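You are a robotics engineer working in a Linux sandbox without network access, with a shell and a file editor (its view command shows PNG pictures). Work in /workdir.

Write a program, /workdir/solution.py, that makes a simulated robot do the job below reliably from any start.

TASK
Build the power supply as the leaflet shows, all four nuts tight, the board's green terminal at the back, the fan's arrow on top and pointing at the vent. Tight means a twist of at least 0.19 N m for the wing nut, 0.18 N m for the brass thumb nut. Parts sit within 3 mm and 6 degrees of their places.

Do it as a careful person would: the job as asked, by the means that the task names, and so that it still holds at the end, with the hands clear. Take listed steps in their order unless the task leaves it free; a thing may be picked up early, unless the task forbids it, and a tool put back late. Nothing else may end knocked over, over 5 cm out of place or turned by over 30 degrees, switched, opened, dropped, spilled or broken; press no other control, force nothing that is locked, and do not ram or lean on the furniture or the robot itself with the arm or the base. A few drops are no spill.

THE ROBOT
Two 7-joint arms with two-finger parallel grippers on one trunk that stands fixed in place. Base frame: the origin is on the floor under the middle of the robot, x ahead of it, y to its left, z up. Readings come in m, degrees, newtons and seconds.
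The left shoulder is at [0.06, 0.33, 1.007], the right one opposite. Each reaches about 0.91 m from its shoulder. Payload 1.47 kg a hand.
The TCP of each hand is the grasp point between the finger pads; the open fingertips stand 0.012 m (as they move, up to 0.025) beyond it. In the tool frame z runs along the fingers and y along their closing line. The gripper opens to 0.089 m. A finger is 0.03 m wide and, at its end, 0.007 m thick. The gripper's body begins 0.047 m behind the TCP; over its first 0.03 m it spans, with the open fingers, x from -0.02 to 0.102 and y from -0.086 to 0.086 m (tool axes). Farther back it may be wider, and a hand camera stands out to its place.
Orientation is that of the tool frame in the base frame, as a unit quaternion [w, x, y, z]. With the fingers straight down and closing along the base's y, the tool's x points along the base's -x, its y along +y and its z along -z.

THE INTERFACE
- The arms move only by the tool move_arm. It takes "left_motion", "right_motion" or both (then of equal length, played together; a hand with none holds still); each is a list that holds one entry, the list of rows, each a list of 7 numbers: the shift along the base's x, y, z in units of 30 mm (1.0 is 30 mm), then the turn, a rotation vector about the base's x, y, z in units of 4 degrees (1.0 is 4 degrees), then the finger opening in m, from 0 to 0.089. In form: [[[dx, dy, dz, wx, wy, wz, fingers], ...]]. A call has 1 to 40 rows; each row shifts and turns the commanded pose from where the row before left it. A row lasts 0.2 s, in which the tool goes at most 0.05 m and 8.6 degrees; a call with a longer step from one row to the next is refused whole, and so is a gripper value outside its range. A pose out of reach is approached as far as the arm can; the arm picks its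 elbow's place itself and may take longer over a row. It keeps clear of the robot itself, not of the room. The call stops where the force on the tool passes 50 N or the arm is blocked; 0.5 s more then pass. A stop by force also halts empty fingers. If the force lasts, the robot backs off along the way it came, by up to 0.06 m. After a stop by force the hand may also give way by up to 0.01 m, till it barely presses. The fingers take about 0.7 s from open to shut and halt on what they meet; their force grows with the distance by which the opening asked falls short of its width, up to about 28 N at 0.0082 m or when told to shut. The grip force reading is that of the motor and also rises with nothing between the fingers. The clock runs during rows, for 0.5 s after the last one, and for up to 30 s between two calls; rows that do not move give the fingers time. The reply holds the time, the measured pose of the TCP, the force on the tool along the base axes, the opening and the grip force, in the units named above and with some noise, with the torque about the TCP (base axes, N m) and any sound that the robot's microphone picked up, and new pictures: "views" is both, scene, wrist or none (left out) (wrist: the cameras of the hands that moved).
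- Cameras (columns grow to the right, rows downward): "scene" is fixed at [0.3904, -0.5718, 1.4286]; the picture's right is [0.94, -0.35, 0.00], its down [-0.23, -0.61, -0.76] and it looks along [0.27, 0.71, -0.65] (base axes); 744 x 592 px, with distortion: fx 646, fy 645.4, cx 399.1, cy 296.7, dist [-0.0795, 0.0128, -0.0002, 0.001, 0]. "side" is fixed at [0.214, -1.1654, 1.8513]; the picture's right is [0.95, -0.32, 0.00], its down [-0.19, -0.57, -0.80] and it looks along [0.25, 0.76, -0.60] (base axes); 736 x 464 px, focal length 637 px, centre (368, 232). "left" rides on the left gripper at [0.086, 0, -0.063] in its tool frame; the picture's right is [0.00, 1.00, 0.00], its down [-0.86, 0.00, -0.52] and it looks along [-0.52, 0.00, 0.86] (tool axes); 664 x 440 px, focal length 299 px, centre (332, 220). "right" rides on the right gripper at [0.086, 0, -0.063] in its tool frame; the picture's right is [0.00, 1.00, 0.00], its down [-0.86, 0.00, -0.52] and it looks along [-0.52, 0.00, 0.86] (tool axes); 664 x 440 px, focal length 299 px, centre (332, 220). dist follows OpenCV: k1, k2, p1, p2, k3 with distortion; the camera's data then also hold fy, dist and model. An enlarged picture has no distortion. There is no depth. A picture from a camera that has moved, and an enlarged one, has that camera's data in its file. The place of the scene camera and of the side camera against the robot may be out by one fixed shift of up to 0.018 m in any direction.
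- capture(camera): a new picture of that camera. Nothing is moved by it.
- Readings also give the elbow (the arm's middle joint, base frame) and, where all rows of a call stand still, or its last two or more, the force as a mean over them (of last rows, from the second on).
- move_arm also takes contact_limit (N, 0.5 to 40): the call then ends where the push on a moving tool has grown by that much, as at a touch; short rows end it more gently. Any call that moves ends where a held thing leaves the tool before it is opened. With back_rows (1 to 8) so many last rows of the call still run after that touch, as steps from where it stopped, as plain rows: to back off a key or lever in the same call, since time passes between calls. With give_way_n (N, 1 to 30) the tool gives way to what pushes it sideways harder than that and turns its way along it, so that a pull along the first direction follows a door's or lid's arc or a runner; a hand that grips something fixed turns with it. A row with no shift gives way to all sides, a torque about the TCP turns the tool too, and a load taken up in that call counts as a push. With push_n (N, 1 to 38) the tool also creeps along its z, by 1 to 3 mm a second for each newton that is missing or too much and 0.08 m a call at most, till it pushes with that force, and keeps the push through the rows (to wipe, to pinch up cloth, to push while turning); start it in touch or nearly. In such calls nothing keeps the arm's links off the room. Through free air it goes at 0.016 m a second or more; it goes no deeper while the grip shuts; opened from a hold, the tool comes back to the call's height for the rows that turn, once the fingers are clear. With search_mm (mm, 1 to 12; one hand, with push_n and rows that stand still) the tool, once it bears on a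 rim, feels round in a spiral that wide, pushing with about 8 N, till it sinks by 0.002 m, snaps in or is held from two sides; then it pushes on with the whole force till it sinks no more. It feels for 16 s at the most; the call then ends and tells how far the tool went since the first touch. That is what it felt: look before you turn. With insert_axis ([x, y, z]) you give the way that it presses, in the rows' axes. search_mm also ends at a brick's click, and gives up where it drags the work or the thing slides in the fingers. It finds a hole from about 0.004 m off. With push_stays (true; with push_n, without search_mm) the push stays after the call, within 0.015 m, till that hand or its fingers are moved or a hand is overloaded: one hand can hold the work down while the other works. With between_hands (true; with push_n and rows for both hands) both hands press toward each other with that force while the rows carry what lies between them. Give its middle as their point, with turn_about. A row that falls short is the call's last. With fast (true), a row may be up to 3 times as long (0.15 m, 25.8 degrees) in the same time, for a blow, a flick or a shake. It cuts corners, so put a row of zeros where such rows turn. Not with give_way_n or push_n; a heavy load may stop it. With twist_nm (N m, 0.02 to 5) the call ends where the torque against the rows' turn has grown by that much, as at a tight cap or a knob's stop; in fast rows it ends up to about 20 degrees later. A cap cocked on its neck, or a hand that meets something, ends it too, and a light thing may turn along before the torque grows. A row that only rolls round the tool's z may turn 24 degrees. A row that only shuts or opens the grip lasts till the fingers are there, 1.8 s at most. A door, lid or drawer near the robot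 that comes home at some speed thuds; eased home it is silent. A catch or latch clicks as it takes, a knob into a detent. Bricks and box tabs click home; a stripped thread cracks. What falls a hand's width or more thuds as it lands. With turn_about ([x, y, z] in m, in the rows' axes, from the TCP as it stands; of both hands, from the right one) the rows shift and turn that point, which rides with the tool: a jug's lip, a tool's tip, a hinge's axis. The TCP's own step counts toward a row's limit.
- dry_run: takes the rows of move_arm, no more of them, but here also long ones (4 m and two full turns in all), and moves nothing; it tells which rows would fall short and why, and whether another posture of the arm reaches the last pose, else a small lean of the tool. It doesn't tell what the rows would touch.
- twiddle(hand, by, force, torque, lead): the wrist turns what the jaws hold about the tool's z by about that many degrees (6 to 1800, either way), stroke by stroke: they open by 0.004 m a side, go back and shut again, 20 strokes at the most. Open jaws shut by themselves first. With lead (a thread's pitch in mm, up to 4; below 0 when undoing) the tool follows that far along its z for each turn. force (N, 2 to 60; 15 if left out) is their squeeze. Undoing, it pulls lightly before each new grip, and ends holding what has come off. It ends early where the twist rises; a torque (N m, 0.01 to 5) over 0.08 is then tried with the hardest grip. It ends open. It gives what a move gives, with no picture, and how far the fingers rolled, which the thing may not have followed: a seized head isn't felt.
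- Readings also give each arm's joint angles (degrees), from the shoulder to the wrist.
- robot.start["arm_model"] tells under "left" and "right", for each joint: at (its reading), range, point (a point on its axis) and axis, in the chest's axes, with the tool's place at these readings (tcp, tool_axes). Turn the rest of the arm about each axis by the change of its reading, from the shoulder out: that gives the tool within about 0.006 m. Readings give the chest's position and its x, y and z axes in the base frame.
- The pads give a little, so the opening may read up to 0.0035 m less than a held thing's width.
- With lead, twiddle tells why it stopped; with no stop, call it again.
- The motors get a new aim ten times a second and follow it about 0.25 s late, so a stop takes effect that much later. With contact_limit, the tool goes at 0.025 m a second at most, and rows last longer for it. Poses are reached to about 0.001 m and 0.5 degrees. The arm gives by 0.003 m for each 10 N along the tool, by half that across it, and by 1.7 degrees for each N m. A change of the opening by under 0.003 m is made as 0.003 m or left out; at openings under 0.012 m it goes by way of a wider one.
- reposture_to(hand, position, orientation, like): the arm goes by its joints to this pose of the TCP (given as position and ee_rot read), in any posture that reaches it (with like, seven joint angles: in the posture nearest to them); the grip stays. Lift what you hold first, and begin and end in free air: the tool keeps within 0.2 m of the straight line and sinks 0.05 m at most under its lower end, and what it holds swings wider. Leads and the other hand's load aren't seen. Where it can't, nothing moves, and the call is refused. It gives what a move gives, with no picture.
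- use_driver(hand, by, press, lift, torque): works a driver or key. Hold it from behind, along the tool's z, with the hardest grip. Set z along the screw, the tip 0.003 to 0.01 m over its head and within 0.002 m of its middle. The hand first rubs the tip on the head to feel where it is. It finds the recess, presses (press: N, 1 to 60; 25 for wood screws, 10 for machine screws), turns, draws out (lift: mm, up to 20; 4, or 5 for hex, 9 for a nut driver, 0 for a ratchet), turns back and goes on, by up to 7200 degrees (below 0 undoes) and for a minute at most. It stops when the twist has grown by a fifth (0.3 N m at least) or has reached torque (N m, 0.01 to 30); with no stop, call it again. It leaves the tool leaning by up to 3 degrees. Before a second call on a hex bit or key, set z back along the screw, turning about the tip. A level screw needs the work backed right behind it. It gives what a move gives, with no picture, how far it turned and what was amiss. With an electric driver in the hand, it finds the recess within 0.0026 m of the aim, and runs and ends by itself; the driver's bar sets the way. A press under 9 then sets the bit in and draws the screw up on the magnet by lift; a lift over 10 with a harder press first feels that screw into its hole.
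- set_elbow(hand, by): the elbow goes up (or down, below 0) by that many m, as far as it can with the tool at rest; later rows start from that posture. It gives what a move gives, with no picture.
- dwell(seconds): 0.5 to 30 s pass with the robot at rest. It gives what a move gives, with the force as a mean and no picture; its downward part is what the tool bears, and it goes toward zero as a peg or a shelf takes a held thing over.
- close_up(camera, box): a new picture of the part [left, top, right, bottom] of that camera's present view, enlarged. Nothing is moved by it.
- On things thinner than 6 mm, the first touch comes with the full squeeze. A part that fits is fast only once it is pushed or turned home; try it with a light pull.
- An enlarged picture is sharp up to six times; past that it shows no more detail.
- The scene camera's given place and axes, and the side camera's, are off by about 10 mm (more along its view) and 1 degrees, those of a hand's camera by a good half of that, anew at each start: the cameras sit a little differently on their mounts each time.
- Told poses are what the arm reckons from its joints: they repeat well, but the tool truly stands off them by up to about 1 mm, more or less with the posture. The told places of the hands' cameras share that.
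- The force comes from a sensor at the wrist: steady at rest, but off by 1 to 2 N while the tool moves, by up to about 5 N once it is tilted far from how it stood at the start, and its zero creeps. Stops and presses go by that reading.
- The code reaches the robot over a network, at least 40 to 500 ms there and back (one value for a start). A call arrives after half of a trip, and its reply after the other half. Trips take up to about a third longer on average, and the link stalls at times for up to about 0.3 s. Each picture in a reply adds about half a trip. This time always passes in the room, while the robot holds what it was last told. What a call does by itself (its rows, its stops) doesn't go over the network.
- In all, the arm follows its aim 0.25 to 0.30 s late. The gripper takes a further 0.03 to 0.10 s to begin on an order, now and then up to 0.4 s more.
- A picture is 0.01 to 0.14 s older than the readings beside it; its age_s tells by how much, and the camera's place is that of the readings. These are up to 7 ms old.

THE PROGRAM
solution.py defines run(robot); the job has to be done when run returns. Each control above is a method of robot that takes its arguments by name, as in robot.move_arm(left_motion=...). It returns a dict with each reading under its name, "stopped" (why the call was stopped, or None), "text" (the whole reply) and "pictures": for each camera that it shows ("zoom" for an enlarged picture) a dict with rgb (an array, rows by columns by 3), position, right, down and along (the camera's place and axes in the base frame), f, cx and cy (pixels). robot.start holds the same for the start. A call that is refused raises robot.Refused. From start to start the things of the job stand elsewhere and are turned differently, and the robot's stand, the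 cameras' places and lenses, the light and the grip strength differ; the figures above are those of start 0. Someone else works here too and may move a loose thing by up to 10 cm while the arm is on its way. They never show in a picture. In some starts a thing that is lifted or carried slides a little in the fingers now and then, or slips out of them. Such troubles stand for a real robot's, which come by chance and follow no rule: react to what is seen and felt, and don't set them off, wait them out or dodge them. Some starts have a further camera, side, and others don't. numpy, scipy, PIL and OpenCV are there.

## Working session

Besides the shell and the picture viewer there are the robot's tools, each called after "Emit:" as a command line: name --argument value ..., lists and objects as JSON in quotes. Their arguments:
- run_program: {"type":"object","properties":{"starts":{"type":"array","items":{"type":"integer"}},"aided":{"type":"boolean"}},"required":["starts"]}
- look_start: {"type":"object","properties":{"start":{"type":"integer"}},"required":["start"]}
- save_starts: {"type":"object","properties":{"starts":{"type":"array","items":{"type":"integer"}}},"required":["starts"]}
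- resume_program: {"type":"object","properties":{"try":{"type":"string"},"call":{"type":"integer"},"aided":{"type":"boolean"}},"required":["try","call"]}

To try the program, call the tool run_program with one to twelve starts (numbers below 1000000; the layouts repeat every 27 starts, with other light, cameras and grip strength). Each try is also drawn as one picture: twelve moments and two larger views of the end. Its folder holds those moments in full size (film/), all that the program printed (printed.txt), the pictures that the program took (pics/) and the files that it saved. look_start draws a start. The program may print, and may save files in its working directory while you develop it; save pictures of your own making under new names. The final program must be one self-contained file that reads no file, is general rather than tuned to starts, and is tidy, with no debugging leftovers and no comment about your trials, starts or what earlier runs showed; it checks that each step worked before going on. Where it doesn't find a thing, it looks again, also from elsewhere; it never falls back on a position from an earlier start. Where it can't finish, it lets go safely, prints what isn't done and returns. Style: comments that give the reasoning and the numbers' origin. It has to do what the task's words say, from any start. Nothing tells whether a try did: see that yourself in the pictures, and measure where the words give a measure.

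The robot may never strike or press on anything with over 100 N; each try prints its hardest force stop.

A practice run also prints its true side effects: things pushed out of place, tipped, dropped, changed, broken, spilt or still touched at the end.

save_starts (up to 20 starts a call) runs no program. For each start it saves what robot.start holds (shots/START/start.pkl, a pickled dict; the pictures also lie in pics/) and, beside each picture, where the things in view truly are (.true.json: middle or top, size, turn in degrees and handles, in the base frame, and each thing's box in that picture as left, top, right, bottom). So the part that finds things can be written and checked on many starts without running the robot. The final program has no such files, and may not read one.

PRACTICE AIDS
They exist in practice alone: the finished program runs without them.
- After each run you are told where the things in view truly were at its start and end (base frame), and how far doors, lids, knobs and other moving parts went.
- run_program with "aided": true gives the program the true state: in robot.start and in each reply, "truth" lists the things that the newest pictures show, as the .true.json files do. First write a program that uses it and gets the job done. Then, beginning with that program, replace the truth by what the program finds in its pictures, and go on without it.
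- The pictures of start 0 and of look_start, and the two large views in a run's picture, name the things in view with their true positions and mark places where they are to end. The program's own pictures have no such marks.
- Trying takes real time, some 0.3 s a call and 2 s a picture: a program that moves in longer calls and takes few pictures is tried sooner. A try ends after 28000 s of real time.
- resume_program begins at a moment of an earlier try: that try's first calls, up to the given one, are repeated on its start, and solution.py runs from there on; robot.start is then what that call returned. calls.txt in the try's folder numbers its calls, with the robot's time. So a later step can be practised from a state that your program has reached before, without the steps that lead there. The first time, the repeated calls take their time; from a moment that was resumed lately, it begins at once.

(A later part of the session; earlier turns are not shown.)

View /tmp/end28.png

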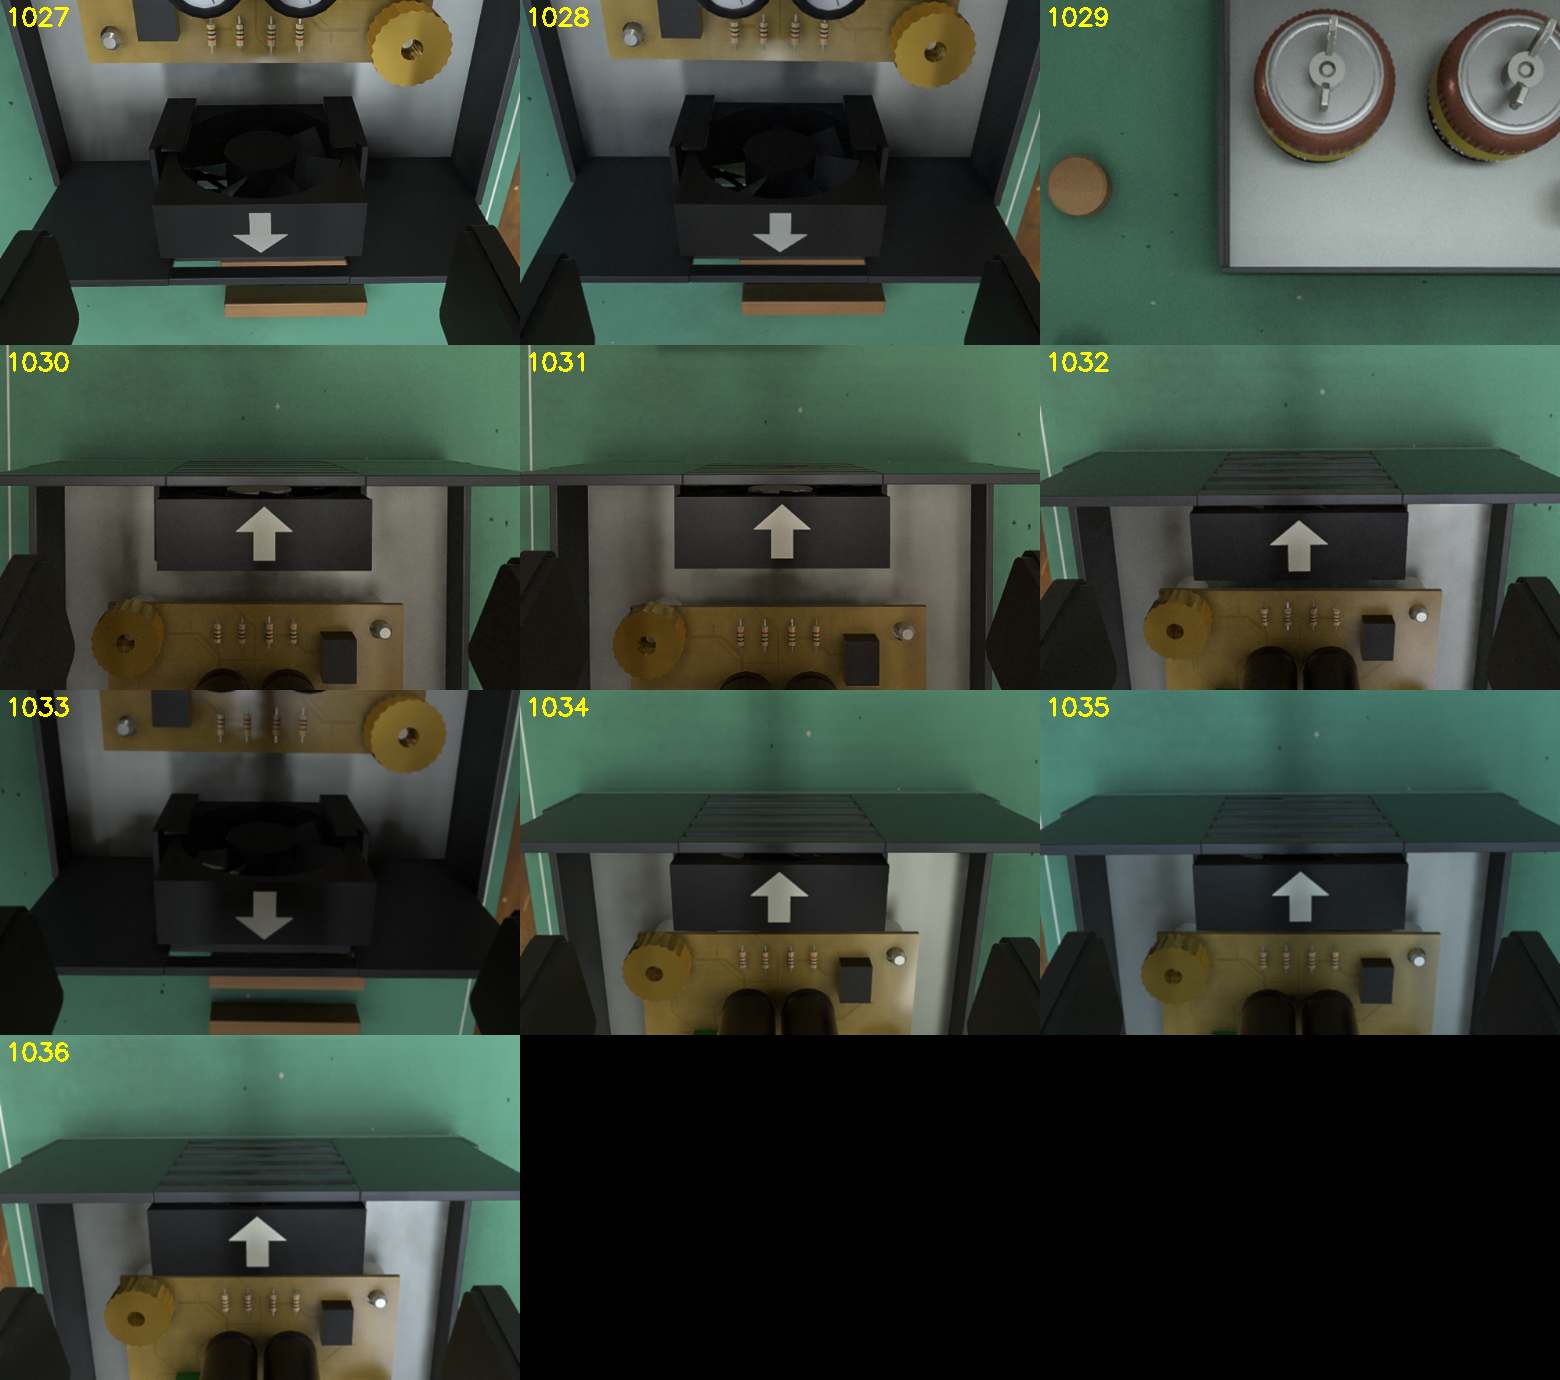

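View /tmp/end27.png

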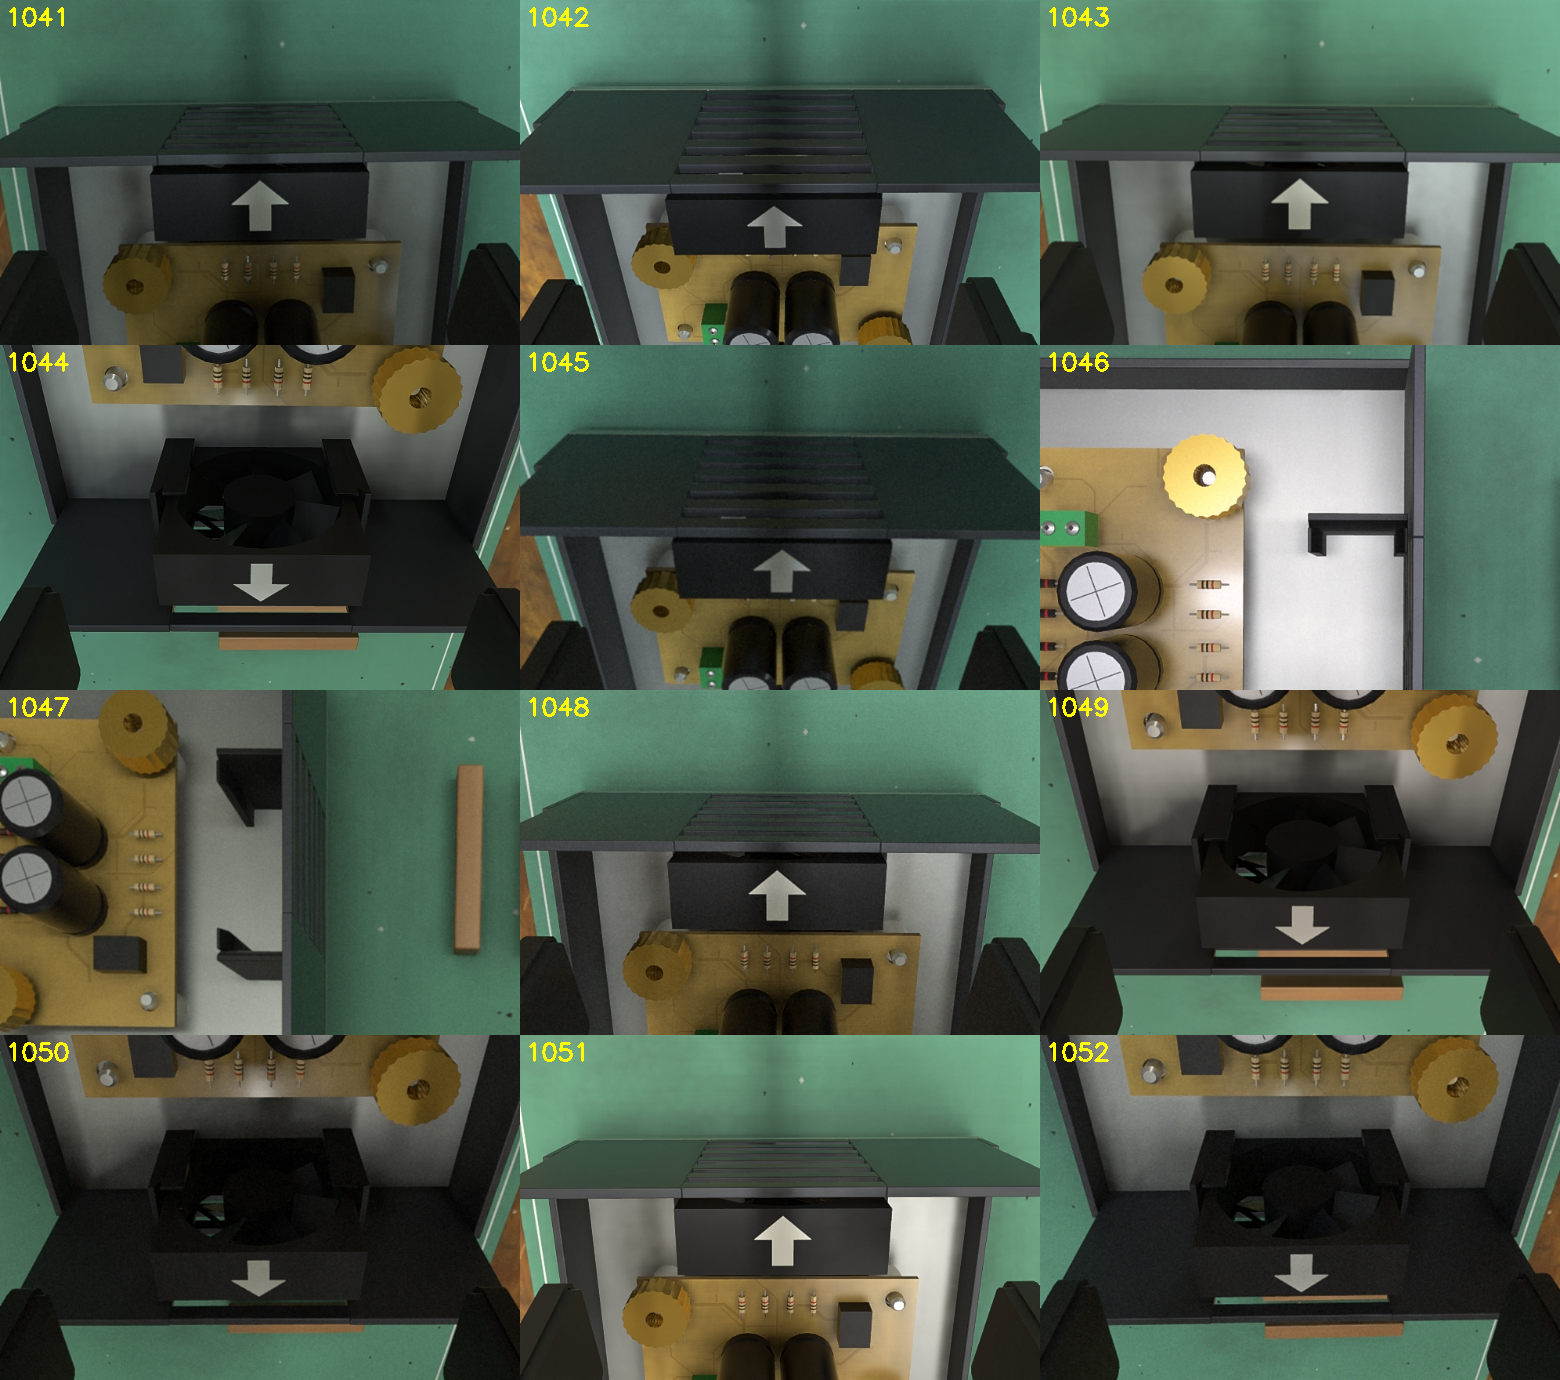

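View /tmp/sheet1031.png

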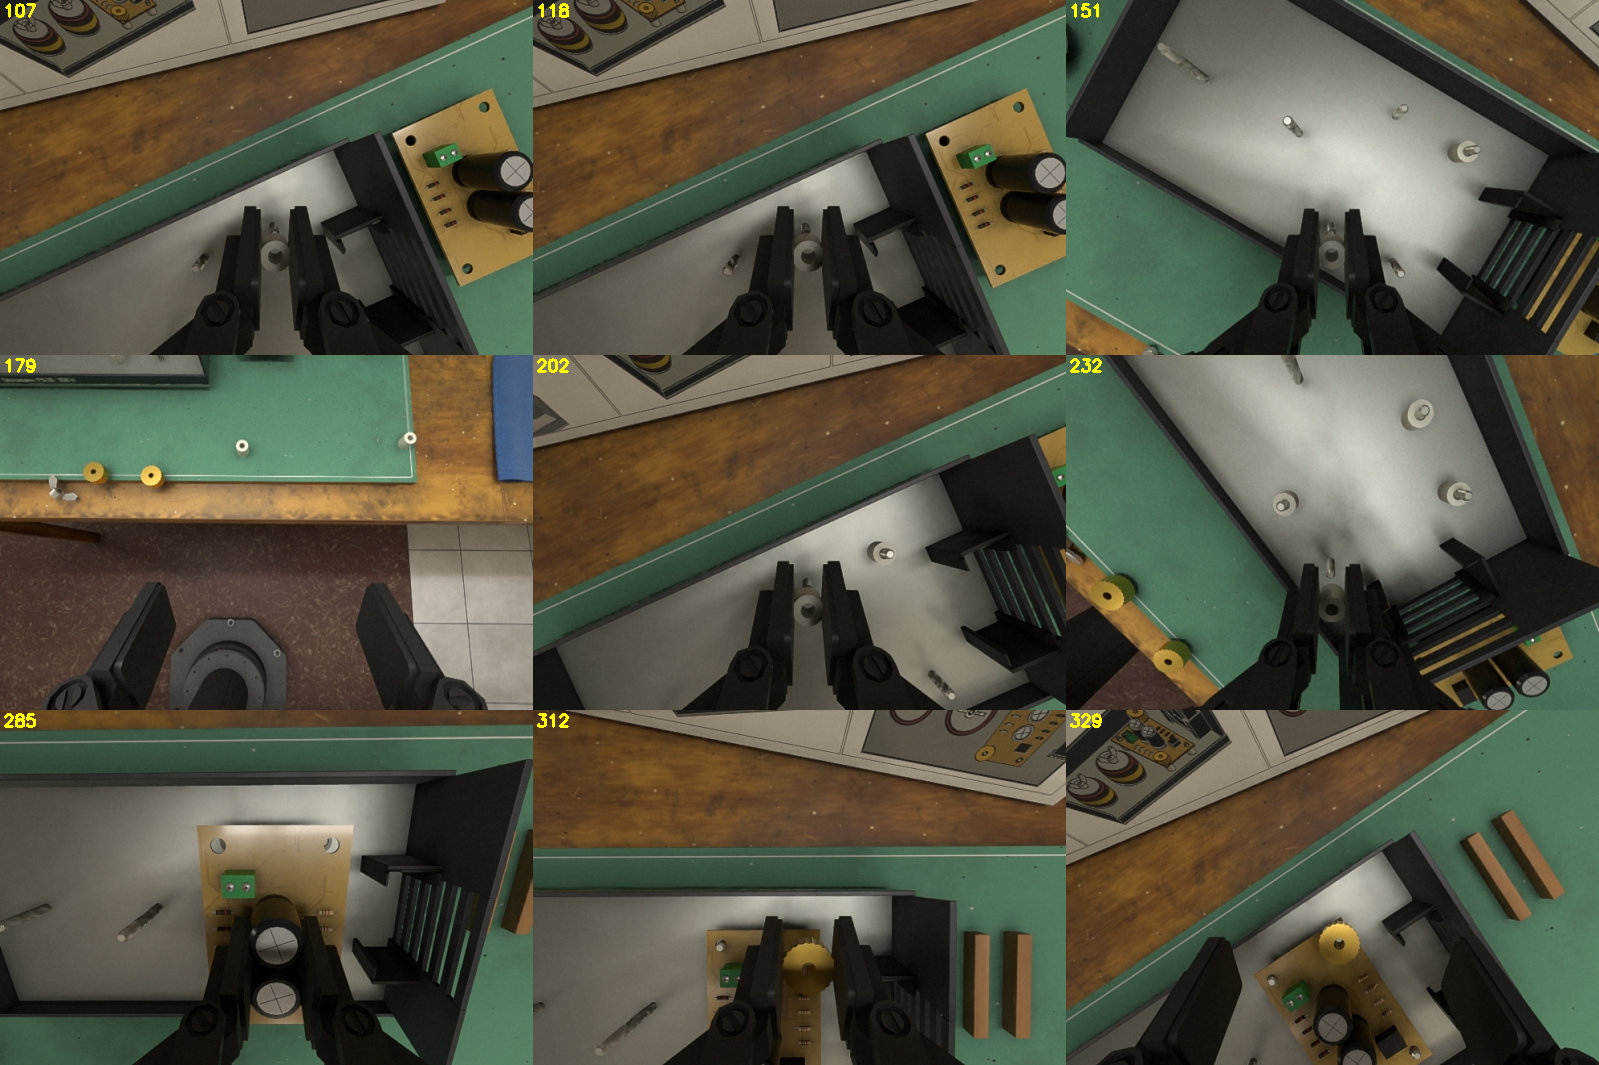

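View /tmp/sheet1033.png

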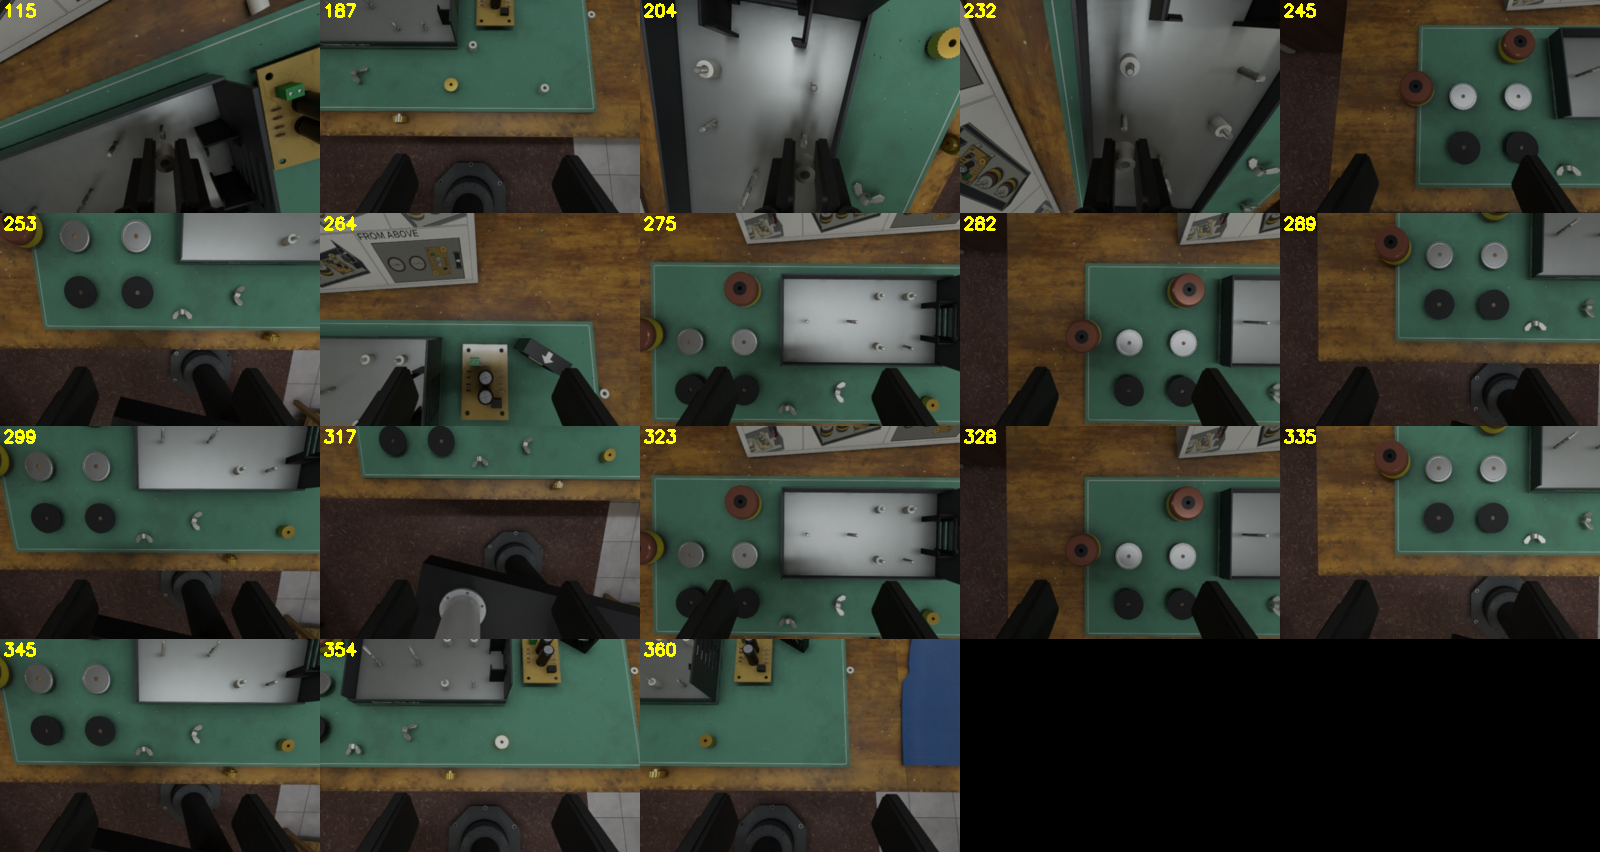

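View /workdir/runs/028_start1029/film.png

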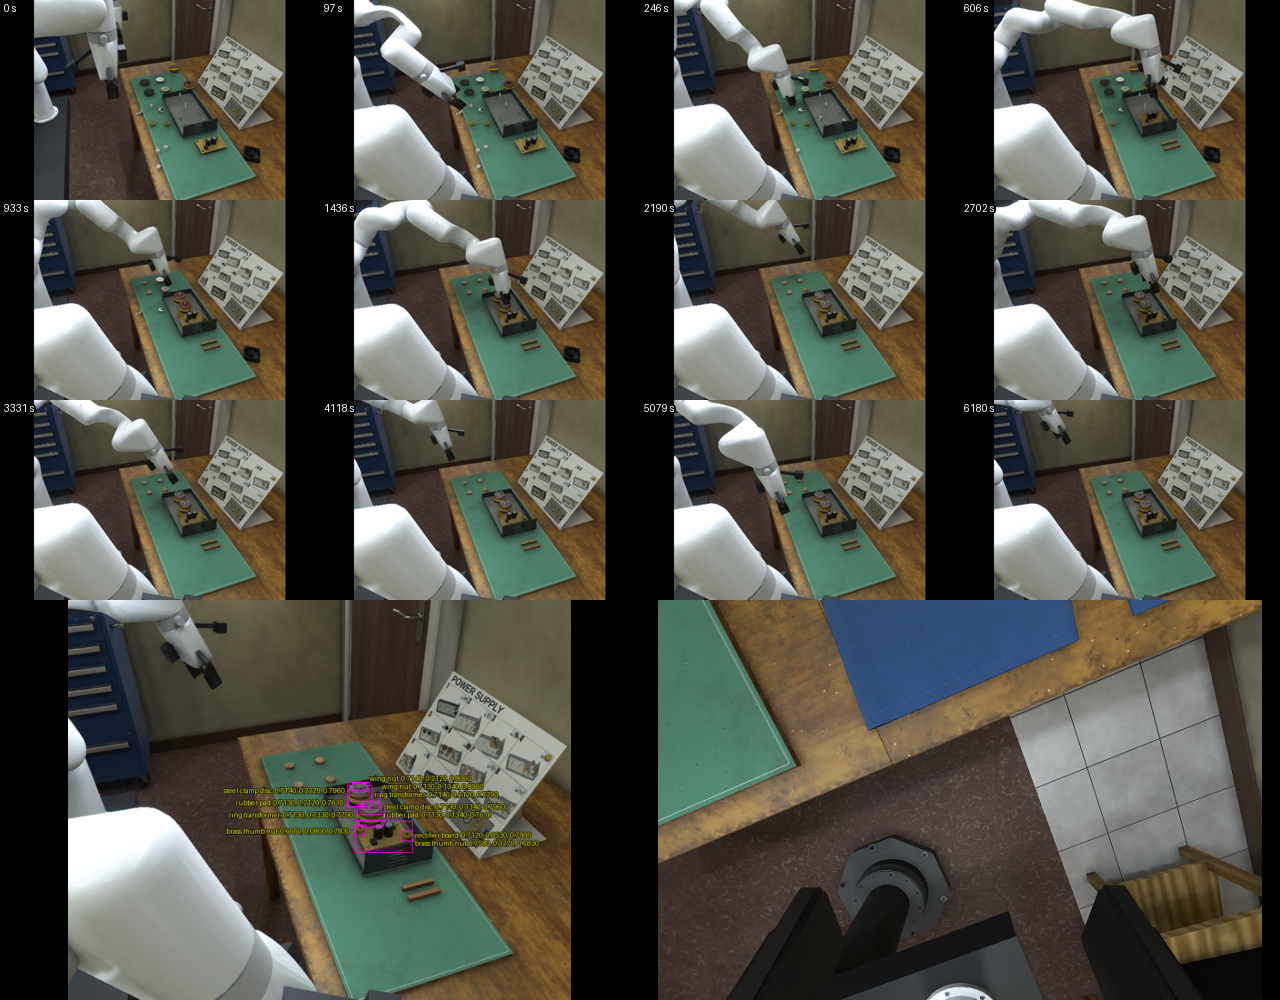

